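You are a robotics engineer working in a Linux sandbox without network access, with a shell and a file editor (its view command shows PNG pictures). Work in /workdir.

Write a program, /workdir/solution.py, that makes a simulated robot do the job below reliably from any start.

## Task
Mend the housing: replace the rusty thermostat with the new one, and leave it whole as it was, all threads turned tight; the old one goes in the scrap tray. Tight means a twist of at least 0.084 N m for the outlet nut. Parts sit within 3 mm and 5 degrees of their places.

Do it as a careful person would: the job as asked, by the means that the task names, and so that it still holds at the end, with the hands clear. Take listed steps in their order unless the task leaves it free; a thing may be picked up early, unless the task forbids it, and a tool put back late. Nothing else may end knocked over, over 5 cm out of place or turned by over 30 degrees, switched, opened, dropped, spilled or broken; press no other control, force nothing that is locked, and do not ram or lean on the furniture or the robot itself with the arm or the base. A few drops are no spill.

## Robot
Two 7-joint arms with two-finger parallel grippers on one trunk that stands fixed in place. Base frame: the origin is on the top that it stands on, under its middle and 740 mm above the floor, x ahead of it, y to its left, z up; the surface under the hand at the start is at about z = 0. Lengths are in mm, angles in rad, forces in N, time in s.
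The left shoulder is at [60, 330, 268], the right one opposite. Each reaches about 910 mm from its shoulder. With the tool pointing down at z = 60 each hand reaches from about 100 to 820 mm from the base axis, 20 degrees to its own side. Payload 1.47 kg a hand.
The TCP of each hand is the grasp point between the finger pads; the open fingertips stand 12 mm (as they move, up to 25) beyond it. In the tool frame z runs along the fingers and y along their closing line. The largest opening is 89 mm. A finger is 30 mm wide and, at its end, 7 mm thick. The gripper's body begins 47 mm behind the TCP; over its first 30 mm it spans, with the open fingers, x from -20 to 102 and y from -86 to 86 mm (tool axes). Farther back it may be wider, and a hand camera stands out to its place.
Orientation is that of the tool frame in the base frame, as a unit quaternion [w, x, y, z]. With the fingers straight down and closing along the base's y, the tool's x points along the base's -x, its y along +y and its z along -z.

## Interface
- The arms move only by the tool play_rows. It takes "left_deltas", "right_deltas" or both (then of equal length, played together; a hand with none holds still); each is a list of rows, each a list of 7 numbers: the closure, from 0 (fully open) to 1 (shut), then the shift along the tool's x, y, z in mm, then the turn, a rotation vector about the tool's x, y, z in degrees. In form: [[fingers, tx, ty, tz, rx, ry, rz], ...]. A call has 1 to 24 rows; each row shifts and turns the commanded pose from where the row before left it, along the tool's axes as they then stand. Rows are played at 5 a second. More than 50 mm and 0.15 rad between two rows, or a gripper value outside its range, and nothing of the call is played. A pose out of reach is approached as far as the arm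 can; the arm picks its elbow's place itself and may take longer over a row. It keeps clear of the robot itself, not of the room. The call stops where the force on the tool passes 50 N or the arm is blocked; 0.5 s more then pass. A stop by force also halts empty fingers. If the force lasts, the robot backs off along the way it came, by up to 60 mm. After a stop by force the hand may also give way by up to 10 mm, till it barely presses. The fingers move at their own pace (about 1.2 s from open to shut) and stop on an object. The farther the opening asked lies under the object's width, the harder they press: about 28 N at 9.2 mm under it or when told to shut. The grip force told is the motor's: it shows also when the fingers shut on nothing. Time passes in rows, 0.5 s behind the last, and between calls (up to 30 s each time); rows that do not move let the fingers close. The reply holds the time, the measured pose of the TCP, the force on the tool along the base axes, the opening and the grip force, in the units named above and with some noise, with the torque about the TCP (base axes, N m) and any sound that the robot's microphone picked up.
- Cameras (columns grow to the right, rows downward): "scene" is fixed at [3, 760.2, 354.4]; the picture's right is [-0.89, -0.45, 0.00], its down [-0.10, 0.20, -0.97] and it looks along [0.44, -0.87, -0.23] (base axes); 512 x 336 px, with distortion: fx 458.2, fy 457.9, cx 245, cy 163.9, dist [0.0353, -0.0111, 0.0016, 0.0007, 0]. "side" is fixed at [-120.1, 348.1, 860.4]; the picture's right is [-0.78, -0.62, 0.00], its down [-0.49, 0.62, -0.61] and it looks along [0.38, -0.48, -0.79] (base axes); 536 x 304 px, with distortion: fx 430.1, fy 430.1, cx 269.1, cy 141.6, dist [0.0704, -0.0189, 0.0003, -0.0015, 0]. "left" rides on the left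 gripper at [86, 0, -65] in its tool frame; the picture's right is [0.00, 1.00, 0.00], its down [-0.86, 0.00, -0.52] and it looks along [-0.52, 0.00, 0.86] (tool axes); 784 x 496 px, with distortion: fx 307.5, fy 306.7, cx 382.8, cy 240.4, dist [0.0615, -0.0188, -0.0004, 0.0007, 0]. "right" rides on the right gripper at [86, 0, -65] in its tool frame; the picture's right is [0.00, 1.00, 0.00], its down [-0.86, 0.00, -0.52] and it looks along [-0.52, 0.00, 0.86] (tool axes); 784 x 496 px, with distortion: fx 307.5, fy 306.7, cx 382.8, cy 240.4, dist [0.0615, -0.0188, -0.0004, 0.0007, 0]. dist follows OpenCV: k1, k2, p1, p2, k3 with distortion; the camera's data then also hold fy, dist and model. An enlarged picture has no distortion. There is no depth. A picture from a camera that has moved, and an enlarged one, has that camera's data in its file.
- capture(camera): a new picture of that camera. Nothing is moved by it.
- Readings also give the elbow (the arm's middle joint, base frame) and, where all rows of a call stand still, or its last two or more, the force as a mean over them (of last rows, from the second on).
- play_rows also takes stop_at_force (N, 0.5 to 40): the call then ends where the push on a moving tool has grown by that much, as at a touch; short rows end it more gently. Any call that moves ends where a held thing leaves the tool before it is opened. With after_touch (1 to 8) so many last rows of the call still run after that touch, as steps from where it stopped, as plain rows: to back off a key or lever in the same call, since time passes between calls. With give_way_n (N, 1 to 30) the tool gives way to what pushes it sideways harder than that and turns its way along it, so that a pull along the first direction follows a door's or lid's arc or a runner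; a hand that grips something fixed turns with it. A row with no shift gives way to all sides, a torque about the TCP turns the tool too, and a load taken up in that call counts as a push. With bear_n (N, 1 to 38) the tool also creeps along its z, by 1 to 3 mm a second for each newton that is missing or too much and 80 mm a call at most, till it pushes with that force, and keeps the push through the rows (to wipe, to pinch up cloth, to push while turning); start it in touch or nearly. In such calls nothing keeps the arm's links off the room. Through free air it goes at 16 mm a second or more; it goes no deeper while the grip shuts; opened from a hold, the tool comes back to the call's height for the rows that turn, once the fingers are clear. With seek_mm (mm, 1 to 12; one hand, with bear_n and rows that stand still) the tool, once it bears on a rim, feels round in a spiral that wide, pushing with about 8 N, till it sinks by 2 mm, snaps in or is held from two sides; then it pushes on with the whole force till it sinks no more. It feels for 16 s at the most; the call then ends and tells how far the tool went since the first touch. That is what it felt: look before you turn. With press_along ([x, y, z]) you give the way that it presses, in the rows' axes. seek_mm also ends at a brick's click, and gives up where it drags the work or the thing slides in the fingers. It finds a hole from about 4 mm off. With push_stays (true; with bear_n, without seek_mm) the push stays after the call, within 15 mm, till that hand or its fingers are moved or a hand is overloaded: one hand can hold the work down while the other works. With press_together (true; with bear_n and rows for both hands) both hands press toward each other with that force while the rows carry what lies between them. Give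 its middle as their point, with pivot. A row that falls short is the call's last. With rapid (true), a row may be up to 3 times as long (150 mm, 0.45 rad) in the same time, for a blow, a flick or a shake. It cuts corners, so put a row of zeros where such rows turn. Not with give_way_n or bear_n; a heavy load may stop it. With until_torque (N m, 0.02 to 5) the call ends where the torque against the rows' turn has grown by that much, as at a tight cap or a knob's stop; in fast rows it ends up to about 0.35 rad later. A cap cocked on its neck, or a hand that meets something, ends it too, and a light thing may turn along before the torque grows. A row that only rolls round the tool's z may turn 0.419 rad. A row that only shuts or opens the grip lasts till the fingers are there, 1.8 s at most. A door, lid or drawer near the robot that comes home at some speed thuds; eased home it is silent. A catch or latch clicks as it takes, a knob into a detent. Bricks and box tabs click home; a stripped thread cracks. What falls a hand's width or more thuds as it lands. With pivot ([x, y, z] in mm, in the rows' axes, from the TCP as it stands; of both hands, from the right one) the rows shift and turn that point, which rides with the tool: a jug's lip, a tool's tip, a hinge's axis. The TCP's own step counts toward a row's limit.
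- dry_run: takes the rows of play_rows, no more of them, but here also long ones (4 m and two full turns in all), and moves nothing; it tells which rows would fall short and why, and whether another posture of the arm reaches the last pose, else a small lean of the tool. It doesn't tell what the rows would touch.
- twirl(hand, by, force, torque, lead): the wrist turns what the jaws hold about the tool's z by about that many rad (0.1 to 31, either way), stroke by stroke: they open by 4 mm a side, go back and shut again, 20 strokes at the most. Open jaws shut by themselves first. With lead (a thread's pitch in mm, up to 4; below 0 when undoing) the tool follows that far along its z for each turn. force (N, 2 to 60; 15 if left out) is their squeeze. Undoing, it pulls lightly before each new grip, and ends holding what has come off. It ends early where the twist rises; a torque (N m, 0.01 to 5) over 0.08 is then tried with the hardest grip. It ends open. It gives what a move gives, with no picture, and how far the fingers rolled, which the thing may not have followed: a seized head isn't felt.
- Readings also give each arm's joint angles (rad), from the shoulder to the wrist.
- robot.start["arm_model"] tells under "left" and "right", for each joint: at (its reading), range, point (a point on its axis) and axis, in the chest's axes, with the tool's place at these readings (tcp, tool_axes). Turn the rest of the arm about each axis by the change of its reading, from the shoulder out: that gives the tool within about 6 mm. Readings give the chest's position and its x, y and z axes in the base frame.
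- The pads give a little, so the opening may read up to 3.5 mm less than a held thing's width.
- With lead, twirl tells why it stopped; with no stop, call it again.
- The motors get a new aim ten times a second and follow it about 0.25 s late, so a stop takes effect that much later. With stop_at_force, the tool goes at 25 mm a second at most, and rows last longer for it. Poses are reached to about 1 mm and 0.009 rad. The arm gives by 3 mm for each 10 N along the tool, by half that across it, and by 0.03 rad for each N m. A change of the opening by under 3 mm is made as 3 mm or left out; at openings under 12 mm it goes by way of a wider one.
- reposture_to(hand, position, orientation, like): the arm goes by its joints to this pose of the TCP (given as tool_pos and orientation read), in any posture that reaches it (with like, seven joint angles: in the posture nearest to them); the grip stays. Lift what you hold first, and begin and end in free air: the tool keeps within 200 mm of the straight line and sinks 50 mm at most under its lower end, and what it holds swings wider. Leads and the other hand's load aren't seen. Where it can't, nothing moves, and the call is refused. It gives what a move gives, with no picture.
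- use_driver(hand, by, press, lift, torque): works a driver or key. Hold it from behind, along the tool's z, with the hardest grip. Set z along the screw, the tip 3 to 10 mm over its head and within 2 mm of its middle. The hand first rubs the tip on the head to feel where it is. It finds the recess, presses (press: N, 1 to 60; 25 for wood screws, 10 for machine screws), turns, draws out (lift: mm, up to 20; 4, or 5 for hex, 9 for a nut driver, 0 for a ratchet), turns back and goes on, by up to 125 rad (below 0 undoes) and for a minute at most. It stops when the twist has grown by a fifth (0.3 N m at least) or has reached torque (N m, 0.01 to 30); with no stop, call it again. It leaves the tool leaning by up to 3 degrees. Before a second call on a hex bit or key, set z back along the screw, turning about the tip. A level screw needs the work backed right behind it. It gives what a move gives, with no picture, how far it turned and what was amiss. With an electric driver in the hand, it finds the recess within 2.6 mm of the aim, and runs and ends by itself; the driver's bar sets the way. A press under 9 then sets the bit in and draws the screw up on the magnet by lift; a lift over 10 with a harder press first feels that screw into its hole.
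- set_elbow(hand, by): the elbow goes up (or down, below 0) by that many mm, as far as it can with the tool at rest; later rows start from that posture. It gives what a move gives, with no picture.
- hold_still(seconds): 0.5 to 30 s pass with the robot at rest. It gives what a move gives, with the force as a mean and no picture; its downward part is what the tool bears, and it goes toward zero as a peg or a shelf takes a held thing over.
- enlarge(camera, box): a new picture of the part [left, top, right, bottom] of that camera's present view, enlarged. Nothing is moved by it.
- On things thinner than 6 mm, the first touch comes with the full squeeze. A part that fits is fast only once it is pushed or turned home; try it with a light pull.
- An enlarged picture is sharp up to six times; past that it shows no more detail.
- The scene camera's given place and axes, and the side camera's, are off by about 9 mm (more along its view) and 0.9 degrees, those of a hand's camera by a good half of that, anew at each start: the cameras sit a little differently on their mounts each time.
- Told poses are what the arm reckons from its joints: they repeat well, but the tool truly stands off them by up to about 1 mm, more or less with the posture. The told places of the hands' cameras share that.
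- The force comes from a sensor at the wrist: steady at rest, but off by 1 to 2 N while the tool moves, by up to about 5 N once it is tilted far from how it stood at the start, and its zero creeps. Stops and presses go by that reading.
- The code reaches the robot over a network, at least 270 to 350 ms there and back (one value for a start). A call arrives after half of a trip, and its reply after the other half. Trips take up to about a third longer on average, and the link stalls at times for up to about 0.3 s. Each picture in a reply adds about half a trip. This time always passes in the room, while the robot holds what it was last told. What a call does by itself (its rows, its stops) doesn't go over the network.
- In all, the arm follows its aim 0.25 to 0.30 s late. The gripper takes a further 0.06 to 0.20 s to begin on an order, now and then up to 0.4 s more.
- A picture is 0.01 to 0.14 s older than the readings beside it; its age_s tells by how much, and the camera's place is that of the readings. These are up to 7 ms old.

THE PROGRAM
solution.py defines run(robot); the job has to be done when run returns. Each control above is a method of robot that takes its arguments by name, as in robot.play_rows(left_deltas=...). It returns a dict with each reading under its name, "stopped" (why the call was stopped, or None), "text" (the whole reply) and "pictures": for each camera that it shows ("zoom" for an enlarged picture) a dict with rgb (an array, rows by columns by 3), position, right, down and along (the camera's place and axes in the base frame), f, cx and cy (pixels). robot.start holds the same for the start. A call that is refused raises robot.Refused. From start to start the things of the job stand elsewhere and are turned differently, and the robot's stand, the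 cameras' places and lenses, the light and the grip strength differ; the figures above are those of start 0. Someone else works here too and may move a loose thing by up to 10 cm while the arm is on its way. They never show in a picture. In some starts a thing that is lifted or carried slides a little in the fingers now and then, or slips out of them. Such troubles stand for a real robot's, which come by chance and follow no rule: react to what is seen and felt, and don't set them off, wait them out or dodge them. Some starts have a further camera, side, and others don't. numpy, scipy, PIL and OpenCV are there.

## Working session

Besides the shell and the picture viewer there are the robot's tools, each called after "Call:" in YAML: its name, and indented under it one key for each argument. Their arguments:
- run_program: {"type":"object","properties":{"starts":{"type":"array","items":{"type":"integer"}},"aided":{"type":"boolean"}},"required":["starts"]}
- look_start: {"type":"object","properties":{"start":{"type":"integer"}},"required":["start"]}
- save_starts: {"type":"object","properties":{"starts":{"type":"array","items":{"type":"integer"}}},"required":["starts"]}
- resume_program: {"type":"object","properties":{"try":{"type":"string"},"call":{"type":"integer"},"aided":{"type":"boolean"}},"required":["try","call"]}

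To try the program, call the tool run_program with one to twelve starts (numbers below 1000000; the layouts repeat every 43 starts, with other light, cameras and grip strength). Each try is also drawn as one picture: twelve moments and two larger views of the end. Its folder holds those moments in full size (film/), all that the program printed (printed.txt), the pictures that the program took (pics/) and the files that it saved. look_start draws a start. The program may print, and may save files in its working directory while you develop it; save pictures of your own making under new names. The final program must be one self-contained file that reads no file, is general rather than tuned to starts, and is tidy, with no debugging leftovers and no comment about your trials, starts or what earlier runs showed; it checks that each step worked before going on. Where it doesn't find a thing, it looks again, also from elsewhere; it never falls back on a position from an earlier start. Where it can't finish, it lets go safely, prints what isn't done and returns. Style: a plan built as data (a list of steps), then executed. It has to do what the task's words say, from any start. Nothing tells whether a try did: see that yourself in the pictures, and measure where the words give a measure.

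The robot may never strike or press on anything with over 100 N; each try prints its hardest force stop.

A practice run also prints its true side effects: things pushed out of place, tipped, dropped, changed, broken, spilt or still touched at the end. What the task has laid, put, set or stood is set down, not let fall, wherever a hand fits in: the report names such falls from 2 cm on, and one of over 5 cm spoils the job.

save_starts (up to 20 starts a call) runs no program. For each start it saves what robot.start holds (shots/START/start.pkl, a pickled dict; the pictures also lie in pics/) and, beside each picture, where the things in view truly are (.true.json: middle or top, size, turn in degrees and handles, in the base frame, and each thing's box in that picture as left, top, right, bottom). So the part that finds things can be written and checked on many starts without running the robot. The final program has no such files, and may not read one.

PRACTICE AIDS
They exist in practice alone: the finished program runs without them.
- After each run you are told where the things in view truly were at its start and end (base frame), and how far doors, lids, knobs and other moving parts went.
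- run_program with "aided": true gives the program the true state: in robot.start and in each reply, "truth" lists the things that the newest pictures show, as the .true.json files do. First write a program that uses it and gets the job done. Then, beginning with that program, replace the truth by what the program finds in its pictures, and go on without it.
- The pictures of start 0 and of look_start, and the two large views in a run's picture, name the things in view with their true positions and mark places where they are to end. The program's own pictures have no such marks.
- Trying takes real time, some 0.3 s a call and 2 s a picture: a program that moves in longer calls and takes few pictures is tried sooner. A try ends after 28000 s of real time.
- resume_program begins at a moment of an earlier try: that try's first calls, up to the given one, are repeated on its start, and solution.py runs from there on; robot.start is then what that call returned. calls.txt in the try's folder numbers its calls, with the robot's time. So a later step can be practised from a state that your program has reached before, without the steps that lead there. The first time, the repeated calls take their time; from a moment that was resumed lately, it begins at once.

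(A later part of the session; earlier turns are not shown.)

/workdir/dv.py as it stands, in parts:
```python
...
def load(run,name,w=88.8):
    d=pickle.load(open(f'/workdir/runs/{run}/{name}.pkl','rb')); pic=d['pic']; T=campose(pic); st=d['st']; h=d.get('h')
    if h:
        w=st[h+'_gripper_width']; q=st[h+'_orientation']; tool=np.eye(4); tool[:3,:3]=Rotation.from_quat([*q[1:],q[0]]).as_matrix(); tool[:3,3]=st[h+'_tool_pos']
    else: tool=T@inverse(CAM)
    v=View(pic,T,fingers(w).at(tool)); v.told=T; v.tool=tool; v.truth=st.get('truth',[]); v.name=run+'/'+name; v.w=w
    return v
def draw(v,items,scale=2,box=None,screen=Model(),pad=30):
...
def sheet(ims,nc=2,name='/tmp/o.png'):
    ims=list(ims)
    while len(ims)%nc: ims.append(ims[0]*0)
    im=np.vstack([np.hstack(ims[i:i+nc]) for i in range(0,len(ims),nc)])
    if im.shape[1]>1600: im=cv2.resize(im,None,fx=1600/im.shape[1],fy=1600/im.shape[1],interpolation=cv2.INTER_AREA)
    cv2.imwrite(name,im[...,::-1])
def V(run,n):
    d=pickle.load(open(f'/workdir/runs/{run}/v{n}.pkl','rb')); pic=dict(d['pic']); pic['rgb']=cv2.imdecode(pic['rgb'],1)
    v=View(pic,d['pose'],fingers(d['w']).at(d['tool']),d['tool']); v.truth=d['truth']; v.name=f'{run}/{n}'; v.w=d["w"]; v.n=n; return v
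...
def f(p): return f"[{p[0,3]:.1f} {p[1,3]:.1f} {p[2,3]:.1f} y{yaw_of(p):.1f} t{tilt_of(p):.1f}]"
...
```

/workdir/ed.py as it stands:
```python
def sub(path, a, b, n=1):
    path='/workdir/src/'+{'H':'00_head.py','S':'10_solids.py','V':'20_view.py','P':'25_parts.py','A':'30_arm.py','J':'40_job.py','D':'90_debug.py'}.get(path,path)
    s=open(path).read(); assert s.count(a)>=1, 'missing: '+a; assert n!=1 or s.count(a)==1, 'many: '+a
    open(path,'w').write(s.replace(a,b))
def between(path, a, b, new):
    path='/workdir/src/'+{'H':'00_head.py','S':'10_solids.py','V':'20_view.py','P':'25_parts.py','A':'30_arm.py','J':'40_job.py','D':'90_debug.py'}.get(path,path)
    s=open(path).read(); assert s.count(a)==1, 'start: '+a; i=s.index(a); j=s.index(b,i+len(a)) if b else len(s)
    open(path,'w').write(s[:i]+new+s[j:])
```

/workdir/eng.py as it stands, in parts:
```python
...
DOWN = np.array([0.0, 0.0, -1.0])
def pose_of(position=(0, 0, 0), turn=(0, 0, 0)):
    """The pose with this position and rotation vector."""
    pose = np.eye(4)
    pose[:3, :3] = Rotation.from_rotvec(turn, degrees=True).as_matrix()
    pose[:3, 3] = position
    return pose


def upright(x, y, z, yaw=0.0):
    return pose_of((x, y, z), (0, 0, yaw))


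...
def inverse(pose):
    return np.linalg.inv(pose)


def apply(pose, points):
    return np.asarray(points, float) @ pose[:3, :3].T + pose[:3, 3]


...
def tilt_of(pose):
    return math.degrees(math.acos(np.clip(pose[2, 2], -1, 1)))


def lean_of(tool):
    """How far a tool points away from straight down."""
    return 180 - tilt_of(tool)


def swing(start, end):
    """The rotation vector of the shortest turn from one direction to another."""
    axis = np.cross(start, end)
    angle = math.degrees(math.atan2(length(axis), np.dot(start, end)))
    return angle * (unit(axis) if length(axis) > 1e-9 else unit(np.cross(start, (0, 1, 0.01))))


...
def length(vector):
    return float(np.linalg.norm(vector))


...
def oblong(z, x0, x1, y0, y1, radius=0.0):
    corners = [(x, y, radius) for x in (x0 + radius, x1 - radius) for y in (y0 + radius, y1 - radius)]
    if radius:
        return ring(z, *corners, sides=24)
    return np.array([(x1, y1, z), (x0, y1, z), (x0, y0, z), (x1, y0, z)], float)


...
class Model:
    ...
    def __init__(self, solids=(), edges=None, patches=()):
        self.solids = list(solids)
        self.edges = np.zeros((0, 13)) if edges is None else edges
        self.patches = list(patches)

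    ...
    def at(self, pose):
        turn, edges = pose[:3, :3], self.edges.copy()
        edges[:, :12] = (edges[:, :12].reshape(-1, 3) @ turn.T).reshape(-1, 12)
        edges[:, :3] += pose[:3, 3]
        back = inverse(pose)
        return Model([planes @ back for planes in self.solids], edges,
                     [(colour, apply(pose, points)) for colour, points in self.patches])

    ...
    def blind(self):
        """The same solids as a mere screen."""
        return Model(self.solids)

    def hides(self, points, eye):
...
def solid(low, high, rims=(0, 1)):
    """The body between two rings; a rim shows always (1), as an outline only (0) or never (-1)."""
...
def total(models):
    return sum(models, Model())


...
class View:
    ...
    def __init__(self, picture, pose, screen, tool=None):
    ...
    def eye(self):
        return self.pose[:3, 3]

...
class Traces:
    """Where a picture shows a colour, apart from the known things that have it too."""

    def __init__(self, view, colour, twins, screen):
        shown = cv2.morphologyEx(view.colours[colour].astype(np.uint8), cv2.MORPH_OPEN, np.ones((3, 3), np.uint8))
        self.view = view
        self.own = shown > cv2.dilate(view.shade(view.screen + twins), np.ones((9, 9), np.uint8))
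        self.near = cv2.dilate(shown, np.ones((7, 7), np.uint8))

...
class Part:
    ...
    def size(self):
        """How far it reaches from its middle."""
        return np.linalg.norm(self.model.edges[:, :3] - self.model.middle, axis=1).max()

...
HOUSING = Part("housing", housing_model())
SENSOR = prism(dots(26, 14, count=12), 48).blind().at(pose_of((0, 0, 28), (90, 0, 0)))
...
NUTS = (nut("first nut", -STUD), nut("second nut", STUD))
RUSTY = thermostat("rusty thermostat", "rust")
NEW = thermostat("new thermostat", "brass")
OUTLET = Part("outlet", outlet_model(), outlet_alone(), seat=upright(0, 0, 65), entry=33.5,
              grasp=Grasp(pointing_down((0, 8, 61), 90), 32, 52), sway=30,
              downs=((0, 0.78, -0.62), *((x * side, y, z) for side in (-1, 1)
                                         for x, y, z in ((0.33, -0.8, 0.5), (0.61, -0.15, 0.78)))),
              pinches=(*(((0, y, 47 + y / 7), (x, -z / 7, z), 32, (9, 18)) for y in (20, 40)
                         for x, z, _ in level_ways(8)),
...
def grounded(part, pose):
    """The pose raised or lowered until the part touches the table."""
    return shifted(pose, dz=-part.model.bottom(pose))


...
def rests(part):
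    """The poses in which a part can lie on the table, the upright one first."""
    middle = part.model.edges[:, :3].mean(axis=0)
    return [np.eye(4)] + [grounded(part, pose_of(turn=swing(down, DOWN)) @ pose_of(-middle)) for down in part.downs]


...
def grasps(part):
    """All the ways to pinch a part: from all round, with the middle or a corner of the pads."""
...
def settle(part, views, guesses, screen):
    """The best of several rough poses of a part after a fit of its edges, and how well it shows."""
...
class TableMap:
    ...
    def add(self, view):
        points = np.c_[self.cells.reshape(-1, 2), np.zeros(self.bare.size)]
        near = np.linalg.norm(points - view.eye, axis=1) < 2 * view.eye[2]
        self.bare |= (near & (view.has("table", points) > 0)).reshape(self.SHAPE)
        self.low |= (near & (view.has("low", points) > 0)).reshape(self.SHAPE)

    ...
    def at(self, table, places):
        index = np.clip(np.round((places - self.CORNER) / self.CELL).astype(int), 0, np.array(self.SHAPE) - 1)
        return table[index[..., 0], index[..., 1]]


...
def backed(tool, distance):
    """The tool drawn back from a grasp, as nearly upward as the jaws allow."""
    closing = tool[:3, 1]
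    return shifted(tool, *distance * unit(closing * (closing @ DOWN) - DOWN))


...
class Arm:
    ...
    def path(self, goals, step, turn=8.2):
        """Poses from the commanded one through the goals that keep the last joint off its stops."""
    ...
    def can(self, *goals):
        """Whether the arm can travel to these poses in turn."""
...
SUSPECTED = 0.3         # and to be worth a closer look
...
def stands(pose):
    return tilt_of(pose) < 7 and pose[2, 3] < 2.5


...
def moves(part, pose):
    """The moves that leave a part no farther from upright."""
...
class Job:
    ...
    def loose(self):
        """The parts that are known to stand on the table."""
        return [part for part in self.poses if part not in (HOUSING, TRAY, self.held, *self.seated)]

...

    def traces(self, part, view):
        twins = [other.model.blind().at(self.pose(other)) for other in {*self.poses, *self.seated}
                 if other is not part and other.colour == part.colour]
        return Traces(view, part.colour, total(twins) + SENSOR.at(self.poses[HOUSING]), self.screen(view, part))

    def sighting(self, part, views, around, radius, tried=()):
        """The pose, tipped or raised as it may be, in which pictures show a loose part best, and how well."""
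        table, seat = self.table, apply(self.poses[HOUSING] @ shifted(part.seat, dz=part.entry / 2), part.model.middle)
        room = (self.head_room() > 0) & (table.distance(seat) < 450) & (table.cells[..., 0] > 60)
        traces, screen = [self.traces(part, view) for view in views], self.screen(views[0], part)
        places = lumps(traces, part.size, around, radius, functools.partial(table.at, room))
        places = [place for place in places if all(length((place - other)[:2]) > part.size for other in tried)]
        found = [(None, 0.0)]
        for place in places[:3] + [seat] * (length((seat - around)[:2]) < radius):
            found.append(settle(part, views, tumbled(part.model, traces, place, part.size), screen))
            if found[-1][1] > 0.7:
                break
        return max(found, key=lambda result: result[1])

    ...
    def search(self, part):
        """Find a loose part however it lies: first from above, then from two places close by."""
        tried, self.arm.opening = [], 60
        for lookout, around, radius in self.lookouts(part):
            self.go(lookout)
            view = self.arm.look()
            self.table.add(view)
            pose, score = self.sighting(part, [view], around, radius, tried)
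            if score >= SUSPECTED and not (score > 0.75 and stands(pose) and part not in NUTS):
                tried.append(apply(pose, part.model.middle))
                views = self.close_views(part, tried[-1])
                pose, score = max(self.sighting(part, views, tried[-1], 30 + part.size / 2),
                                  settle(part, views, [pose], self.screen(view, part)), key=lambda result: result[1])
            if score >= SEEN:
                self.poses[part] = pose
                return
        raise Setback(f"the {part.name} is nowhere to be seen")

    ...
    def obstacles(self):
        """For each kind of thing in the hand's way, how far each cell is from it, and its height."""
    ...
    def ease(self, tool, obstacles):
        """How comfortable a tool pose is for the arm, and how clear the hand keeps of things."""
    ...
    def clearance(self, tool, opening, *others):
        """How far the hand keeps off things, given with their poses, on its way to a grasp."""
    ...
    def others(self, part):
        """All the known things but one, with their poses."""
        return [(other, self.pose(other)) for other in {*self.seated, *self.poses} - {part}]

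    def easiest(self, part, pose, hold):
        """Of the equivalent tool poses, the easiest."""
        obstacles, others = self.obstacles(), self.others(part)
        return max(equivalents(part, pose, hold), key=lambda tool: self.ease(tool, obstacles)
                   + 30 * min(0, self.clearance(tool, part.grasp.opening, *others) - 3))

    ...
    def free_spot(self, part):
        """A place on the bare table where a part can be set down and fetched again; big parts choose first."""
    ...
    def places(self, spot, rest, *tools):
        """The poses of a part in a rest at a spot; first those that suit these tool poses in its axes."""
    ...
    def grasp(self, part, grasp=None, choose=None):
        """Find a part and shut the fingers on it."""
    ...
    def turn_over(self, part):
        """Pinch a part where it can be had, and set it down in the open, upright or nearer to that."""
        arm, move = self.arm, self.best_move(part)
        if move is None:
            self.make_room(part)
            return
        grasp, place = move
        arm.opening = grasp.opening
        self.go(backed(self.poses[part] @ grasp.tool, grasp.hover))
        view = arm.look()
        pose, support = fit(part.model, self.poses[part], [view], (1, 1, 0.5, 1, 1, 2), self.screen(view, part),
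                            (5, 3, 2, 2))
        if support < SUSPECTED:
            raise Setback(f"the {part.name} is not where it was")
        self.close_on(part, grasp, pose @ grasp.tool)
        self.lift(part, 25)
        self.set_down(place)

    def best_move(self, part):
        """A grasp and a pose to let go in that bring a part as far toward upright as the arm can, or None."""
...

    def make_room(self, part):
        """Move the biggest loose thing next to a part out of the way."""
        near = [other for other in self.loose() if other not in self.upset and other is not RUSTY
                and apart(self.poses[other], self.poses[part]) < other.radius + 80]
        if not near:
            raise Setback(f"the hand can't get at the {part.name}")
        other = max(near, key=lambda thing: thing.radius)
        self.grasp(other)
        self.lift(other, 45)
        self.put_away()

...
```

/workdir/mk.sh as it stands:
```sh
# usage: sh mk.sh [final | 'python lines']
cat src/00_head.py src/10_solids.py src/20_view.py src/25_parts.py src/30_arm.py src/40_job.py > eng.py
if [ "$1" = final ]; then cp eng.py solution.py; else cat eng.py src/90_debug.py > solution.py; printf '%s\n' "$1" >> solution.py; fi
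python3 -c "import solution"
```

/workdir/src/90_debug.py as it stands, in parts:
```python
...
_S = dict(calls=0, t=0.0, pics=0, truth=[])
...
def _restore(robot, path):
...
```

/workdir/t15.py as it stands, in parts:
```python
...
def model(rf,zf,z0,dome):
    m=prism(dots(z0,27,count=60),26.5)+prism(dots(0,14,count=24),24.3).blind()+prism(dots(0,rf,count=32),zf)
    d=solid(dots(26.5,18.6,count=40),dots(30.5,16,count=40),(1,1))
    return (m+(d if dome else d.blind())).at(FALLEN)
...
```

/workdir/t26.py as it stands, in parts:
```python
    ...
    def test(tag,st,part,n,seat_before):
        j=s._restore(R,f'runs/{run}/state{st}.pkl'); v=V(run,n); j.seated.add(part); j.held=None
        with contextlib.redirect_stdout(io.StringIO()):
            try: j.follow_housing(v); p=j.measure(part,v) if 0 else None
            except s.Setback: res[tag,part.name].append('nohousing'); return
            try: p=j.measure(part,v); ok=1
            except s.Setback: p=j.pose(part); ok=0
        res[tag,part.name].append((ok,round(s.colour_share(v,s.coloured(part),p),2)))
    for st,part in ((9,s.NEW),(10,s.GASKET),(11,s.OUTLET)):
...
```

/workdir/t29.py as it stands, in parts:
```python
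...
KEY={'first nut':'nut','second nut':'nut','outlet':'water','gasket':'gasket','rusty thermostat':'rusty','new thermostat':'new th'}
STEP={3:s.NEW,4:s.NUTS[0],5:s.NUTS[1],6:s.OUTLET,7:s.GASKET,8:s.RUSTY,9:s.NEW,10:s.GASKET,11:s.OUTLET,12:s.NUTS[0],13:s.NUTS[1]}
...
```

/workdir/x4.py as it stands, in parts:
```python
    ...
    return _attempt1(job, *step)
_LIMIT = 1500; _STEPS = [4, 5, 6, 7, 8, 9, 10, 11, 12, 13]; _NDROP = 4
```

```bash
cd /workdir && cat > e9.py <<'E'
from ed import *
between('J','    def traces(self','    def sighting(','''    def traces(self, part, view):
        hues = {"brass", "rust"} if part.colour in ("brass", "rust") else {part.colour}
        twins = [other.model.blind().at(pose) for other, pose in self.others(part)
                 if other.colour in hues and other not in self.seated & {RUSTY, NEW}]
        return Traces(view, part.colour, total(twins) + SENSOR.at(self.poses[HOUSING]))

''')
sub('V','def __init__(self, view, colour, twins, screen):','def __init__(self, view, colour, twins):')
sub('J','''            if score >= SUSPECTED and not (score > 0.75 and stands(pose) and part not in NUTS):
''','''            if score < (0.62 if part.colour == HOUSING.colour else SUSPECTED):
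                continue
            if score < 0.75 or not stands(pose) or part in NUTS:
''')
E
python3 e9.py && sh mk.sh '' && cat > t35.py <<'E'
from t29 import *
class R:
    start=None; Refused=Exception
    def dry_run(**k): return {'text':'every row is in reach'}
ims=[]
for run,st,ns in eval(sys.argv[1]):
    part=STEP[st]; vs=[V(run,n) for n in ns]
    j=s._restore(R,f'runs/{run}/state{st}.pkl'); j.seated.discard(part); j.upset.add(part)
    T=[t for t in vs[0].truth if KEY[part.name] in t['name'] and 'centre' in t]; c=np.array(min(T,key=lambda t:length(t['centre'][:2]-vs[0].tool[:2,3]))['centre'],float)
    t0=time.time()
    with contextlib.redirect_stdout(io.StringIO()):
        pose,sc=j.sighting(part,vs,c,30+part.size/2); j.poses[part]=pose; t1=time.time(); m=j.best_move(part)
    print(run,part.name,f(pose),round(sc,2),'%.0f+%.0fs'%(t1-t0,time.time()-t1))
    if m:
        g,place=m; t=pose@g.tool
        print('    w',g.width,'tool',f(t),'lean',round(lean_of(t)),'gap %.1f'%j.clearance(t,g.opening,(part,pose),*j.others(part)),'-> place',f(place),'lean',round(lean_of(place@g.tool)), 'local',f(g.tool))
        ims.append(draw(vs[0],[(part.model,pose),(s.solid(s.oblong(-12,-15,15,g.opening/2,g.opening/2+7),s.oblong(25,-15,15,g.opening/2,g.opening/2+7))+s.solid(s.oblong(-12,-15,15,-g.opening/2-7,-g.opening/2),s.oblong(25,-15,15,-g.opening/2-7,-g.opening/2)),t)]))
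if ims: sheet(ims,3)
E
python3 t35.py "[('040_start134',11,[253,255]),('040_start137',10,[210,212]),('040_start140',8,[163,165]),('040_start142',5,[81,83]),('040_start156',10,[200,202]),('040_start131',6,[129,131]),('040_start158',12,[478,480])]"; python3 -c "
import pickle
for i,c in enumerate(pickle.load(open('cases.pkl','rb'))):
    if i in (5,6,7,8,4,25): print(c)"
```

```text
('040_start131', 6, [114, 116, 123, 125, 127], [129, 131], 'outlet', array([ 681., -100.,   26.]), 141)
('040_start134', 11, [246, 248, 250], [253, 255], 'outlet', array([313.,  69.,  41.]), 69)
('040_start137', 10, [207], [210, 212], 'gasket', array([202., -39.,   9.]), 9)
('040_start140', 8, [160], [163, 165], 'rusty thermostat', array([269., -49.,  22.]), 64)
('040_start142', 5, [79], [81, 83], 'second nut', array([277.,  -4.,  18.]), 90)
('040_start158', 13, [476], [478, 480], 'second nut', array([331.,  89.,   5.]), 0)Traceback (most recent call last):
  File "/workdir/t35.py", line 12, in <module>
    pose,sc=j.sighting(part,vs,c,30+part.size/2); j.poses[part]=pose; t1=time.time(); m=j.best_move(part)
            ~~~~~~~~~~^^^^^^^^^^^^^^^^^^^^^^^^^^
  File "/workdir/solution.py", line 1185, in sighting
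    for place in places[:3] + [seat] * (length((seat - around)[:2]) < radius):
                              ~~~~~~~^~~~~~~~~~~~~~~~~~~~~~~~~~~~~~~~~~~~~~~~
TypeError: can't multiply sequence by non-int of type 'numpy.bool'
```

```bash
cd /workdir && cat > e10.py <<'E'
from ed import *
between('J','''        places = [place for place in places if all(''','''            found.append(settle(''','''        places = [place for place in places if all(length((place - other)[:2]) > part.size for other in tried)][:3]
        if length((seat - around)[:2]) < radius:
            places.append(seat)
        found = [(None, 0.0)]
        for place in places:
''')
sub('P',"return np.linalg.norm(self.model.edges[:, :3] - self.model.middle, axis=1).max()","return float(np.linalg.norm(self.model.edges[:, :3] - self.model.middle, axis=1).max())")
E
python3 e10.py && sh mk.sh '' && python3 t35.py "[('040_start134',11,[253,255]),('040_start137',10,[210,212]),('040_start140',8,[163,165]),('040_start142',5,[81,83]),('040_start156',10,[200,202]),('040_start131',6,[129,131]),('040_start158',13,[478,480])]"
```

```text
040_start134 outlet [275.9 57.7 39.6 y-21.7 t68.7] 0.83 9+6s
    w 32 tool [334.2 80.4 59.5 y55.0 t174.7] lean 5 gap 3.0 -> place [340.0 -95.0 10.0 y28.1 t15.0] lean 52 local [-13.5 14.5 62.6 y81.9 t112.9]
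040_start137 gasket [203.8 -50.7 6.4 y-173.8 t10.0] 0.95 7+1s
    w 19 tool [185.2 -36.6 35.1 y35.5 t137.2] lean 43 gap 1.2 -> place [425.0 310.0 18.7 y17.5 t20.0] lean 16 local [16.2 -20.7 25.9 y-151.0 t144.0]
040_start140 rusty thermostat [261.5 -65.3 11.7 y-108.0 t62.6] 0.56 7+2s
    w 54 tool [278.9 -42.8 37.0 y84.0 t148.0] lean 32 gap 3.5 -> place [235.0 470.0 1.5 y-7.9 t6.0] lean 42 local [11.0 4.6 36.2 y-157.5 t132.0]
040_start142 second nut [283.2 -2.6 18.6 y-165.8 t94.6] 0.89 6+1s
040_start156 gasket [476.9 16.1 52.8 y-33.5 t88.1] 0.58 7+0s
    w 3 tool [477.0 17.3 114.0 y-123.0 t172.5] lean 7 gap 4.3 -> place [605.0 -70.0 39.0 y-65.0 t40.0] lean 50 local [-59.7 -12.9 1.5 y-0.0 t90.0]
040_start131 outlet [657.7 -80.5 51.3 y-81.3 t141.0] 0.8 8+0s
    w 19.3 tool [656.8 -137.7 82.5 y-161.0 t122.6] lean 57 gap 6.4 -> place [500.0 -150.0 29.2 y138.9 t30.0] lean 60 local [-64.2 -4.9 9.6 y-0.0 t90.0]
040_start158 second nut [330.9 88.2 1.4 y-138.5 t2.6] 0.88 5+0s
    w 14 tool [327.2 83.4 29.1 y-138.5 t166.6] lean 13 gap 5.2 -> place [355.0 -35.0 0.0 y94.3 t0.0] lean 12 local [6.5 -0.0 27.6 y-0.0 t168.0]
```

View /tmp/o.png

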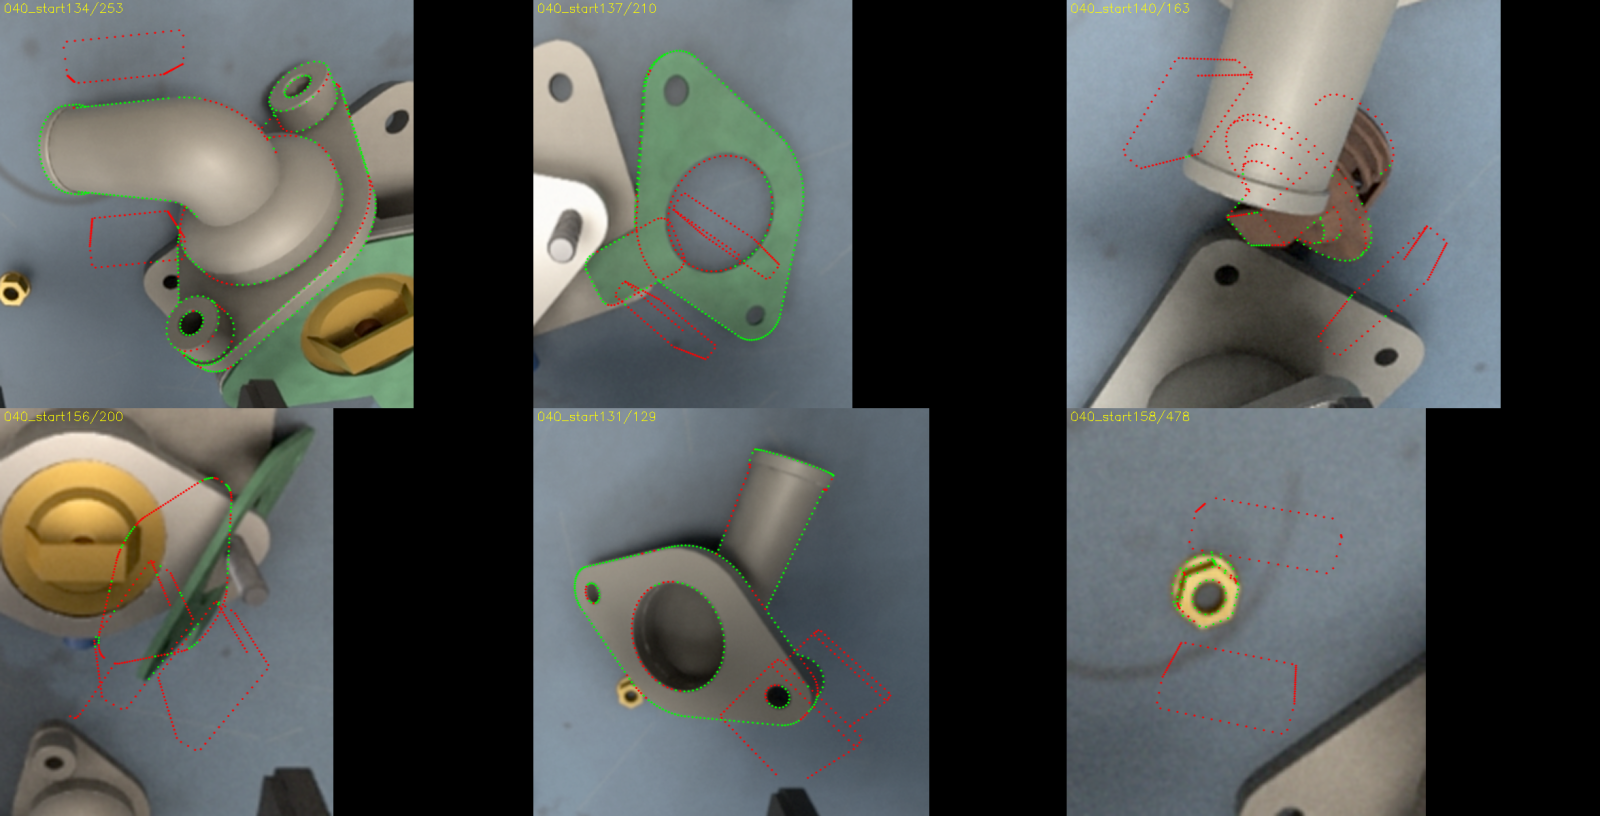

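```bash
cd /workdir && cat > t36.py <<'E'
from t29 import *
class R:
    start=None; Refused=Exception
    def dry_run(**k): return {'text':'every row is in reach'}
j=s._restore(R,'runs/040_start142/state5.pkl'); part=s.NUTS[1]; j.seated.discard(part); j.upset.add(part)
with contextlib.redirect_stdout(io.StringIO()):
    pose,sc=j.sighting(part,[V('040_start142',n) for n in (81,83)],np.array([277,-4,18.]),35)
j.poses[part]=pose; print(f(inverse(j.poses[s.HOUSING])@pose), (inverse(j.poses[s.HOUSING])@pose)[:3,2])
M=list(s.moves(part,pose)); print(len(M), len(s.grasps(part)))
G={m.grasp for m in M}; O=j.others(part); obst=j.obstacles()
L=sorted([(round(j.clearance(pose@g.tool,g.opening,(part,pose),*O),1),g.width,round(lean_of(pose@g.tool)),round(j.ease(pose@g.tool,obst)),j.arm.can(s.backed(pose@g.tool,45),pose@g.tool)) for g in G],reverse=True)
print(L[:25])
E
python3 t36.py
```

```text
[52.7 52.6 18.4 y-68.7 t94.8] [ 0.36 -0.93 -0.08]
187 1260
[(np.float64(-0.0), 10.3, 65, -58, True), (np.float64(-0.4), 10.3, 53, -85, True), (np.float64(-0.4), 10.3, 7, 87, True), (np.float64(-0.7), 10.3, 41, 154, True), (np.float64(-0.7), 10.3, 41, -146, True), (np.float64(-1.8), 10.3, 30, 154, True), (np.float64(-2.7), 10.3, 18, 133, True), (np.float64(-3.4), 10.3, 7, 34, True), (np.float64(-4.1), 10.3, 18, 83, True), (np.float64(-5.8), 10.3, 8, -112, True), (np.float64(-13.0), 10.3, 7, -54, True), (np.float64(-13.6), 10.3, 30, -192, True), (np.float64(-13.6), 10.3, 8, -194, True), (np.float64(-14.8), 14, 61, -519, True), (np.float64(-14.8), 14, 13, -100, True), (np.float64(-15.6), 14, 1, -118, True), (np.float64(-16.2), 14, 13, -96, True), (np.float64(-16.3), 14, 1, -134, True), (np.float64(-16.6), 14, 1, -75, True), (np.float64(-16.6), 14, 1, -106, True), (np.float64(-17.1), 14, 1, -118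, True), (np.float64(-17.1), 14, 1, -137, True), (np.float64(-17.2), 14, 49, -320, True), (np.float64(-17.2), 14, 25, 2, True), (np.float64(-17.2), 14, 25, -112, True)]
```

```bash
cd /workdir && cat >> t36.py <<'E'
spot=j.free_spot(part); print(spot)
for m in M:
    g=m.grasp
    if j.clearance(pose@g.tool,g.opening,(part,pose),*O)>-3:
        print(round(m.cost),round(tilt_of(m.rest)),round(tilt_of(m.release)),round(lean_of(pose@g.tool)),[(round(j.clearance(pl@g.tool,g.opening,(part,pl),*O)),j.arm.can(pose@g.tool,pl@g.tool),j.arm.can(pose@g.tool,pl@g.tool,s.backed(pl@g.tool,45))) for pl in j.places(spot,m.release,g.tool)[:3]])
print(j.best_move(part))
E
python3 t36.py | tail -n +4
```

```text
[365.  10.]
272 90 90 41 [(-1, True, True), (6, True, True), (6, True, True)]
301 90 90 41 [(3, True, True), (4, True, True), (5, True, True)]
284 90 90 41 [(2, True, True), (2, True, True), (3, True, True)]
295 90 90 53 [(6, True, True), (2, True, True), (6, True, True)]
316 90 90 53 [(2, True, True), (3, True, True), (4, True, True)]
303 90 90 53 [(-1, True, True), (6, True, True), (-2, True, True)]
322 90 90 65 [(6, True, True), (6, True, True), (6, True, True)]
337 90 90 65 [(-1, True, True), (0, True, True), (3, True, True)]
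327 90 90 65 [(6, True, True), (-1, True, True), (6, True, True)]
295 90 90 41 [(6, True, True), (6, True, True), (6, True, True)]
308 90 90 41 [(6, True, True), (4, True, True), (6, True, True)]
291 90 90 41 [(2, True, True), (3, True, True), (6, True, True)]
254 90 90 30 [(6, True, True), (4, True, True), (-1, True, True)]
290 90 90 30 [(5, True, True), (3, True, True), (6, True, True)]
270 90 90 30 [(5, True, True), (3, True, True), (3, True, True)]
252 90 90 18 [(0, True, True), (4, True, True), (6, True, True)]
289 90 90 18 [(5, True, True), (2, True, True), (3, True, True)]
262 90 90 18 [(6, True, True), (3, True, True), (6, True, True)]
243 90 90 7 [(0, True, True), (4, True, True), (6, True, True)]
291 90 90 7 [(2, True, True), (5, True, True), (1, True, True)]
264 90 90 7 [(4, True, True), (5, True, True), (5, True, True)]
(Grasp(tool=array([[  0.5 ,   0.  ,   0.87, -23.69],
       [  0.87,   0.  ,  -0.5 ,   0.97],
       [ -0.  ,   1.  ,   0.  ,   5.2 ],
       [  0.  ,   0.  ,   0.  ,   1.  ]]), width=10.3, opening=24.3, hover=45.0), array([[ -0.  ,   0.3 ,  -0.96, 368.29],
       [ -0.  ,  -0.96,  -0.3 ,  11.02],
       [ -1.  ,   0.  ,   0.  ,   8.3 ],
       [  0.  ,   0.  ,   0.  ,   1.  ]]))
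```

```bash
cd /workdir && python3 t35.py "[('040_start142',5,[81,83]),('040_start142',5,[81,83])]"; python3 t35.py "[('040_start140',8,[163,165]),('040_start142',5,[81,83])]"
```

```text
040_start142 second nut [283.2 -2.6 18.6 y-165.8 t94.6] 0.89 5+0s
040_start142 second nut [283.2 -2.6 18.6 y-165.8 t94.6] 0.89 5+0s
040_start140 rusty thermostat [261.5 -65.3 11.7 y-108.0 t62.6] 0.56 6+2s
    w 54 tool [278.9 -42.8 37.0 y84.0 t148.0] lean 32 gap 3.5 -> place [235.0 470.0 1.5 y-7.9 t6.0] lean 42 local [11.0 4.6 36.2 y-157.5 t132.0]
040_start142 second nut [283.2 -2.6 18.6 y-165.8 t94.6] 0.89 5+0s
```

```bash
cd /workdir && cat > e11.py <<'E'
from ed import *
between('P','def rests(part):','@functools.cache\ndef grasps','''def rests(part):
    """The poses in which a part can lie on the table, the upright one first."""
    return [np.eye(4)] + [grounded(part, pose_of(turn=swing(down, DOWN)) @ upright(0, 0, 0, turn) @ pose_of(-part.model.middle))
                          for down in part.downs for turn in np.arange(0, 360, part.period if any(down[:2]) else 360)]


''')
E
python3 e11.py && sh mk.sh '' && python3 t35.py "[('040_start142',5,[81,83]),('040_start146',8,[163,165]),('040_start146',6,[279,281]),('040_start156',10,[200])]"; grep -n "close_look\|look err" runs/040_start146/log.txt | grep -A3 "#16[0-9]\|#27[0-9]" | cut -c1-80 | head; cat t24.py
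```

```text
040_start142 second nut [283.2 -2.6 18.6 y-165.8 t94.6] 0.89 6+1s
    w 10.3 tool [282.5 -18.6 36.8 y-67.7 t114.5] lean 66 gap 0.3 -> place [362.3 14.4 8.3 y122.2 t90.0] lean 6 local [3.4 23.5 5.2 y-0.0 t90.0]
040_start146 rusty thermostat [640.5 25.7 14.1 y-168.6 t64.1] 0.76 7+2s
    w 54 tool [653.5 3.1 35.6 y129.2 t161.0] lean 19 gap 1.0 -> place [255.0 175.0 0.0 y23.5 t0.0] lean 48 local [3.2 -7.6 32.8 y-67.5 t132.0]
040_start146 outlet [408.4 -159.2 51.4 y-174.0 t141.3] 0.85 12+5s
    w 19.3 tool [464.7 -153.3 83.5 y-95.0 t128.5] lean 51 gap 6.4 -> place [575.0 -100.0 29.2 y-58.9 t30.0] lean 60 local [64.2 4.9 9.6 y-0.0 t90.0]
040_start156 gasket [492.8 7.7 39.5 y141.8 t69.2] 0.94 3+1s
    w 19 tool [502.2 -24.5 55.0 y153.6 t146.5] lean 33 gap 1.4 -> place [300.0 -95.0 18.7 y122.1 t20.0] lean 16 local [-9.0 24.8 25.9 y29.0 t144.0]
323:       #160 look err [-0.07 -0.07  0.65  0.03 -0.16 -0.01] <new thermostat [
345: 438.5 #161 r move<travel<go<close_look<search [612.1 29.8 160.0 y-160.0 t0.
346: 441.8 #162 r feel<travel<go<close_look<search [612.1 29.8 117.1 y-160.0 t0.
347:       #163 look err [-0.46  0.24  0.53  0.03 -0.2   0.11] <new thermostat [
348: 446.0 #164 r feel<close_look<search<stand_up<grasp [636.1 -36.0 117.1 y-160
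349:       #165 look err [-0.5   0.   -0.16  0.03 -0.19  0.2 ] <new thermostat [
355:       #170 look err [ 0.14 -0.32 -0.03 -0.    0.06  0.3 ] <new thermostat [
363:       #178 look err [-0.52  0.02  0.06 -0.12  0.1  -0.12] <new thermostat [
373:       #185 look err [-0.17 -0.21  0.6   0.1  -0.09  0.11] <new thermostat [
--
from dv import *
import time
for part in (OUTLET,NEW,NUTS[0],GASKET):
    for r in rests(part)[:4] if part is OUTLET else rests(part):
        t=time.time(); M=sorted(moves(part,r),key=lambda m:m.cost); print(part.name,round(tilt_of(r)),len(M),round(time.time()-t,1),'s')
        seen=set()
        for m in M:
            k=(round(tilt_of(m.rest)),m.grasp.width)
            if k in seen: continue
            seen.add(k); a=r@m.grasp.tool; b=m.release@m.grasp.tool
            print('    ->',k,'cost %.0f'%m.cost,'lean %.0f/%.0f'%(lean_of(a),lean_of(b)),'closing %.2f/%.2f'%(abs(a[2,1]),abs(b[2,1])),'release tilt %.0f'%tilt_of(m.release),'low %.0f/%.0f'%(lowest(a,m.grasp.opening),lowest(b,m.grasp.opening)),'n',sum(1 for x in M if (round(tilt_of(x.rest)),x.grasp.width)==k))
            if len(seen)>3: break
```

```bash
cd /workdir && cat > e12.py <<'E'
from ed import *
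sub('J','''        arm, move = self.arm, self.best_move(part)
''','''        arm, move = self.arm, None if self.under_outlet(part) else self.best_move(part)
''')
sub('J','''    def make_room(self''','''    def under_outlet(self, part):
        """Whether the loose outlet stands over a part."""
        points, sky = apply(self.poses[part], part.model.edges[:, :3]), self.poses[part][:3, 3] - 1000 * DOWN
        return part is not OUTLET and OUTLET in self.loose() and OUTLET.model.at(self.poses[OUTLET]).hides(points, sky).any()

    def make_room(self''')
E
python3 e12.py && sh mk.sh '' && cat > t37.py <<'E'
from t29 import *
import os
for d in sorted(glob.glob('runs/03[38]_start*')+glob.glob('runs/040_start*')):
    out=[]
    for st in (9,10,11,12,13):
        if not os.path.exists(f'{d}/state{st}.pkl'): continue
        j=s._restore(R,f'{d}/state{st}.pkl'); part=STEP[st]; t0=time.time()
        if part not in j.poses: continue
        t=j.easiest(part,j.poses[part],inverse(part.grasp.tool))
        out.append(round(j.clearance(t,part.grasp.opening,*j.others(part))))
    print(d[5:],out,'%.2f'%(time.time()-t0))
E
python3 t37.py | column -c 200; sed -i 's/s.colour_share(v,s.coloured(part),p)/float(part.shows(v,p))/' t26.py; python3 t26.py
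```

```text
('on', 'new thermostat') [(1, 1.0), (1, 1.0), (1, 1.0), (1, 1.0), (1, 1.0), (1, 1.0), (1, 1.0), (1, 1.0)]
('on', 'gasket') [(1, 0.88), (1, 1.0), (1, 0.88), (1, 1.0), (1, 0.88), (1, 0.94), (1, 0.88), (1, 1.0)]
('on', 'outlet') [(1, 1.0), (1, 1.0), (1, 1.0), (1, 1.0), (1, 1.0), (1, 1.0), (1, 1.0), (1, 1.0)]
('on', 'first nut') [(1, 0.75), (1, 0.83), (1, 0.75), (1, 0.75), (1, 0.75), (1, 0.75), (1, 0.75), (1, 0.75)]
('on', 'second nut') [(1, 0.75), (1, 0.75), (1, 0.75), (1, 0.75), (1, 0.75), (1, 0.75), (1, 0.75), (1, 0.83)]
('far on', 'first nut') [(1, 0.75), (1, 0.75), (1, 0.67), (1, 0.83), (1, 0.75), (1, 0.75), (1, 0.75), (1, 0.75)]
('far on', 'second nut') [(1, 0.67), (1, 0.67), (1, 0.67), (1, 0.83), (1, 0.67), (1, 0.67), (1, 0.67), (1, 0.75)]
('far on', 'outlet') [(1, 1.0), (1, 1.0), (1, 1.0), (1, 1.0), (1, 1.0), (1, 1.0), (1, 1.0), (1, 1.0)]
('far on', 'gasket') [(1, 0.88), (1, 0.94), (1, 0.94), (1, 0.94), (1, 0.94), (1, 0.94), (1, 0.94), (1, 0.94)]
('far off', 'first nut') [(0, 0.0), (0, 0.0), (0, 0.0), (1, 0.0), (0, 0.0), (1, 0.0), (0, 0.0), (0, 0.0)]
('far off', 'outlet') [(0, 0.19), (0, 0.19), (0, 0.12), (0, 0.12), (0, 0.12), (0, 0.12), (0, 0.06), (0, 0.19)]
('far on', 'rusty thermostat') [(1, 1.0), (1, 1.0), (1, 1.0), (1, 1.0), (1, 1.0), (1, 1.0), (1, 1.0), (1, 1.0)]
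('far off', 'gasket') [(1, 0.0), (1, 0.0), (1, 0.0), (1, 0.0), (1, 0.0), (1, 0.0), (1, 0.0), (1, 0.0)]
('off', 'rusty thermostat') [(1, 0.0), (1, 0.0), (0, 0.0), (1, 0.08), (1, 0.0), (1, 0.25), (1, 0.0), (1, 0.0)]bash: column: command not found
Exception ignored on flushing sys.stdout:
BrokenPipeError: [Errno 32] Broken pipe
```

```bash
cd /workdir && python3 t37.py | paste - - ; cat > t38.py <<'E'
# step 3 (new thermostat) with the general sighting on the logged first look
from t29 import *
import os
for d in sorted(glob.glob('runs/03[38]_start*')+glob.glob('runs/040_start*'))[int(sys.argv[1])::2]:
    if not os.path.exists(f'{d}/state4.pkl'): continue
    j=s._restore(R,f'{d}/state3.pkl'); c0=s._S['calls']
    ns=sorted(int(os.path.basename(p)[1:-4]) for p in glob.glob(f'{d}/v*.pkl')); n=min(n for n in ns if n>c0); v=V(d[5:],n)
    t=[t for t in v.truth if 'new th' in t['name']]
    if not t or s.NEW not in j.poses: print(d[5:],'not seen',s.NEW in j.poses, t and t[0]['centre']); continue
    j.table.add(v)
    with contextlib.redirect_stdout(io.StringIO()): p,sc=j.sighting(s.NEW,[v],j.poses[s.NEW][:3,3],130)
    print(d[5:],t[0]['centre'],t[0]['tilt'],p is not None and f(p),round(sc,2),p is not None and s.stands(p),flush=True)
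E
export OMP_NUM_THREADS=1; python3 t38.py 0 > /tmp/a.txt 2>&1 & python3 t38.py 1 > /tmp/b.txt 2>&1; wait; cat /tmp/a.txt /tmp/b.txt
```

```text
033_start16 [37, 54, 40, 38, 70] 0.13	033_start20 [49, 23, 57, 81, 129] 0.14
033_start22 [171, 38, 55, 16, 73] 0.14	033_start31 [73, 36, 54, 28, 45] 0.14
033_start50 [] 0.14	033_start53 [18, 35, 54] 0.04
033_start55 [] 0.04	033_start61 [29, 22, 67, 37, 15] 0.13
033_start64 [12, 19, 53, 38, 55] 0.14	033_start67 [61, 31, 53, 18, 11] 0.13
033_start69 [20, 32, 53, 16, 41] 0.10	033_start73 [57, 17] 0.04
038_start115 [59, 13, 60, 18, 19] 0.10	038_start20 [76, 23, 49, 86, 98] 0.10
038_start31 [28, 31, 54, 38, 25] 0.10	038_start50 [102, 28, 54, 27, 53] 0.10
038_start53 [17, 55, 40, 22, 13] 0.10	038_start7 [98, 28, 54, 26, 50] 0.10
038_start73 [56, 23, 64, 13, 11] 0.10	038_start90 [34, 29, 53, 13, 54] 0.10
040_start130 [35, 21, 54, 36, 33] 0.10	040_start131 [] 0.10
040_start134 [32, 15, 59, 37] 0.13	040_start137 [27, 21] 0.04
040_start140 [] 0.04	040_start142 [] 0.04
040_start146 [22, 28, 54, 30, 45] 0.14	040_start150 [11, 20, 54, 11, 43] 0.13
040_start153 [] 0.13	040_start156 [89, 28] 0.05
040_start158 [58, 18, 55, 4, 25] 0.12	040_start161 [95, 27, 54, 18, 74] 0.10
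033_start16 [523.0, -101.0, 21.0] 0 [522.5 -102.1 5.2 y18.2 t1.3] 0.85 False
033_start22 [248.0, 257.0, 21.0] 0 [247.4 256.5 1.6 y-78.2 t0.3] 0.96 True
033_start50 [231.0, 227.0, 21.0] 0 [231.0 225.8 1.0 y110.2 t0.3] 0.98 True
033_start55 [340.0, 107.0, 21.0] 0 [340.7 106.1 0.9 y-80.3 t0.4] 0.86 True
033_start64 [414.0, -62.0, 21.0] 0 [414.2 -63.4 1.7 y75.3 t0.7] 0.99 True
033_start69 [325.0, 88.0, 21.0] 0 [325.1 87.3 0.6 y-141.4 t0.8] 0.83 True
038_start115 [391.0, 212.0, 21.0] 0 [391.3 212.9 2.5 y-103.3 t1.2] 0.94 False
038_start31 [263.0, 97.0, 22.0] 64 [244.7 92.7 10.0 y140.7 t63.3] 0.79 False
038_start53 [348.0, 63.0, 21.0] 0 [349.0 62.2 1.3 y-158.8 t0.6] 0.91 True
038_start73 [332.0, 224.0, 21.0] 0 [333.1 223.8 1.9 y-44.8 t0.8] 0.96 True
040_start130 [273.0, 81.0, 21.0] 0 [272.4 79.7 1.6 y17.0 t0.9] 0.91 True
040_start134 [197.0, 202.0, 21.0] 0 [198.8 202.2 0.2 y47.4 t0.7] 0.94 True
040_start140 [225.0, 202.0, 21.0] 0 [227.0 203.3 1.4 y168.2 t0.6] 0.95 True
040_start146 [330.0, -67.0, 21.0] 0 [329.7 -68.0 3.4 y-161.7 t0.4] 0.93 False
040_start158 [391.0, 212.0, 21.0] 0 [391.9 211.7 1.4 y-103.4 t0.8] 0.98 True
033_start20 [461.0, -125.0, 22.0] 64 [442.2 -122.6 8.8 y1.1 t63.8] 0.77 False
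033_start31 [263.0, 97.0, 22.0] 64 [244.6 92.5 8.3 y110.9 t63.1] 0.8 False
033_start53 [348.0, 63.0, 21.0] 0 [349.2 62.3 1.2 y-158.7 t0.5] 0.92 True
033_start61 [333.0, 200.0, 21.0] 0 [333.3 200.0 1.3 y25.4 t0.3] 0.97 True
033_start67 [295.0, 139.0, 21.0] 0 [296.7 137.8 1.4 y-87.3 t1.0] 0.85 True
033_start73 [332.0, 224.0, 21.0] 0 [332.8 224.1 2.1 y-45.2 t0.5] 0.97 True
038_start20 not seen False [461.0, -125.0, 22.0]
038_start50 [231.0, 227.0, 21.0] 0 [231.3 226.0 0.0 y110.1 t0.4] 0.97 True
038_start7 [231.0, 227.0, 21.0] 0 [230.6 226.0 1.2 y-69.5 t0.2] 0.99 True
038_start90 [416.0, 122.0, 21.0] 0 [417.3 122.3 -1.0 y69.9 t1.0] 0.8 True
040_start131 [338.0, -23.0, 21.0] 0 [338.7 -24.0 2.7 y39.2 t0.6] 0.93 False
040_start137 [250.0, 198.0, 21.0] 0 [252.6 198.7 3.1 y169.6 t1.7] 0.95 False
040_start142 [313.0, 187.0, 21.0] 0 [313.6 187.6 1.9 y141.0 t0.4] 0.97 True
040_start150 [414.0, -62.0, 21.0] 0 [414.1 -62.9 2.4 y-105.0 t0.6] 0.98 True
040_start156 [270.0, 205.0, 21.0] 0 [271.7 203.0 2.9 y-132.8 t1.4] 0.95 False
040_start161 [249.0, 254.0, 21.0] 0 [249.7 253.1 2.4 y-18.5 t0.8] 0.97 True
```

```bash
cd /workdir && python3 - <<'E'
from ed import *
sub('J','tilt_of(pose) < 7 and pose[2, 3] < 2.5','tilt_of(pose) < 7 and pose[2, 3] < 4')
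E
sed -i 's/_LIMIT = 1500/_LIMIT = 1650/' x4.py; sh mk.sh "$(cat x4.py)"; sed -n 143,232p src/40_job.py; grep -n "self.clear(\|\.lumps(\|lying\|coloured" src/*.py; python3 - <<'E'
import ast,builtins,re
src=open('/workdir/eng.py').read(); t=ast.parse(src)
names={n.id for n in ast.walk(t) if isinstance(n,ast.Name) and isinstance(n.ctx,ast.Load)}
defs={n.name for n in ast.walk(t) if isinstance(n,(ast.FunctionDef,ast.ClassDef))}|{n.id for n in ast.walk(t) if isinstance(n,ast.Name) and isinstance(n.ctx,ast.Store)}|{a.arg for n in ast.walk(t) if isinstance(n,ast.arguments) for a in n.args+n.kwonlyargs+[x for x in (n.vararg,n.kwarg) if x]}|{(a.asname or a.name) for n in ast.walk(t) if isinstance(n,(ast.Import,ast.ImportFrom)) for a in n.names}|{n.name for n in ast.walk(t) if isinstance(n,ast.ExceptHandler)}
print('undefined',names-defs-set(dir(builtins)))
attrs={n.attr for n in ast.walk(t) if isinstance(n,ast.Attribute)}
print('unused',[d for d in defs if d and d not in names and d not in attrs and not d.startswith('_')])
selfattrs={n.attr for n in ast.walk(t) if isinstance(n,ast.Attribute) and isinstance(n.value,ast.Name) and n.value.id in('self','arm','part','view','trace','idle','job','table') and isinstance(n.ctx,ast.Load)}
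stored={n.attr for n in ast.walk(t) if isinstance(n,ast.Attribute) and isinstance(n.ctx,ast.Store)}
print('unknown attrs',selfattrs-stored-defs)
E
```

```text
        self.poses[part] = levelled(pose)
        return score

    def traces(self, part, view):
        hues = {"brass", "rust"} if part.colour in ("brass", "rust") else {part.colour}
        twins = [other.model.blind().at(pose) for other, pose in self.others(part)
                 if other.colour in hues and other not in self.seated & {RUSTY, NEW}]
        return Traces(view, part.colour, total(twins) + SENSOR.at(self.poses[HOUSING]))

    def sighting(self, part, views, around, radius, tried=()):
        """The pose, tipped or raised as it may be, in which pictures show a loose part best, and how well."""
        table, seat = self.table, apply(self.poses[HOUSING] @ shifted(part.seat, dz=part.entry / 2), part.model.middle)
        room = (self.head_room() > 0) & (table.distance(seat) < 450) & (table.cells[..., 0] > 60)
        traces, screen = [self.traces(part, view) for view in views], self.screen(views[0], part)
        places = lumps(traces, part.size, around, radius, functools.partial(table.at, room))
        places = [place for place in places if all(length((place - other)[:2]) > part.size for other in tried)][:3]
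        if length((seat - around)[:2]) < radius:
            places.append(seat)
        found = [(None, 0.0)]
        for place in places:
            found.append(settle(part, views, tumbled(part.model, traces, place, part.size), screen))
            if found[-1][1] > 0.7:
                break
        return max(found, key=lambda result: result[1])

    def lookouts(self, part):
        """Tool poses to look for a thing from, with the middle and radius of the search."""
        arm, housing = self.arm, self.poses[HOUSING][:3, 3]
        if part in self.poses:
            place = self.poses[part][:3, 3]
            yield self.above(place, TRAVEL_HEIGHT), place, 130
            yield self.above(place, 300, arm.easy_yaw(place)), place, 220
        middle = (housing + arm.shoulder) / 2
        for place in (housing, middle + 0.3 * (housing - middle)):
            for roll in (-110, 0, 110):
                yield self.above(place, 340, arm.easy_yaw(place) + roll), place, 450

    def locate(self, part):
        """Go over a thing and find it, from elsewhere if need be."""
        for lookout, around, radius in self.lookouts(part):
            self.go(lookout)
            view = self.arm.look()
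            if part is not HOUSING and self.spot(part, view, around, radius):
                return view
            pose = self.follow(part, view) if part in self.poses and radius < 300 else None
            if pose is not None:
                self.poses[part] = pose
                return view
            if part is HOUSING and self.spot(part, view, around, radius):
                return view
        raise Setback(f"the {part.name} is nowhere to be seen")

    def search(self, part):
        """Find a loose part however it lies: first from above, then from two places close by."""
        tried, self.arm.opening = [], 60
        for lookout, around, radius in self.lookouts(part):
            self.go(lookout)
            view = self.arm.look()
            self.table.add(view)
            pose, score = self.sighting(part, [view], around, radius, tried)
            if score < (0.62 if part.colour == HOUSING.colour else SUSPECTED):
                continue
            if score < 0.75 or not stands(pose) or part in NUTS:
                tried.append(apply(pose, part.model.middle))
                views = self.close_views(part, tried[-1])
                pose, score = max(self.sighting(part, views, tried[-1], 30 + part.size / 2),
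                                  settle(part, views, [pose], self.screen(view, part)), key=lambda result: result[1])
            if score >= SEEN:
                self.poses[part] = pose
                return
        raise Setback(f"the {part.name} is nowhere to be seen")

    def close_views(self, part, place):
        """Two pictures of a place from side by side, as low as the hand safely gets."""
        arm, obstacles, views = self.arm, self.obstacles(), []
        pairs = [[self.above(apply(upright(*place, yaw), (30, y, 0)), height, yaw) for y in (-35, 35)]
                 for yaw in range(0, 360, 20) for height in (place[2] + 2 * part.size + 55, 175 + part.size / 2)]
        for tool in max(pairs, key=lambda pair: min(self.ease(tool, obstacles) - 0.2 * tool[2, 3] for tool in pair)):
            if not views:
                self.go(tool)
            elif arm.feel(tool, 12, step=10):
                raise Balk(tool, "the hand met something while it looked")
            views.append(arm.look())
        return views

    def follow_hold(self, view):
        """Measure how the held part sits in the hand; it may have slid down."""
        self.check_hold()
        part, known, screen = self.held, view.tool @ self.hold, self.screen(view, self.held)
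        fits = [fit(part.model, shifted(known, dz=-slide), [view], IN_HAND, screen, (6, 4, 3, 2, 2))
undefined set()
unused ['run']
unknown attrs set()
```

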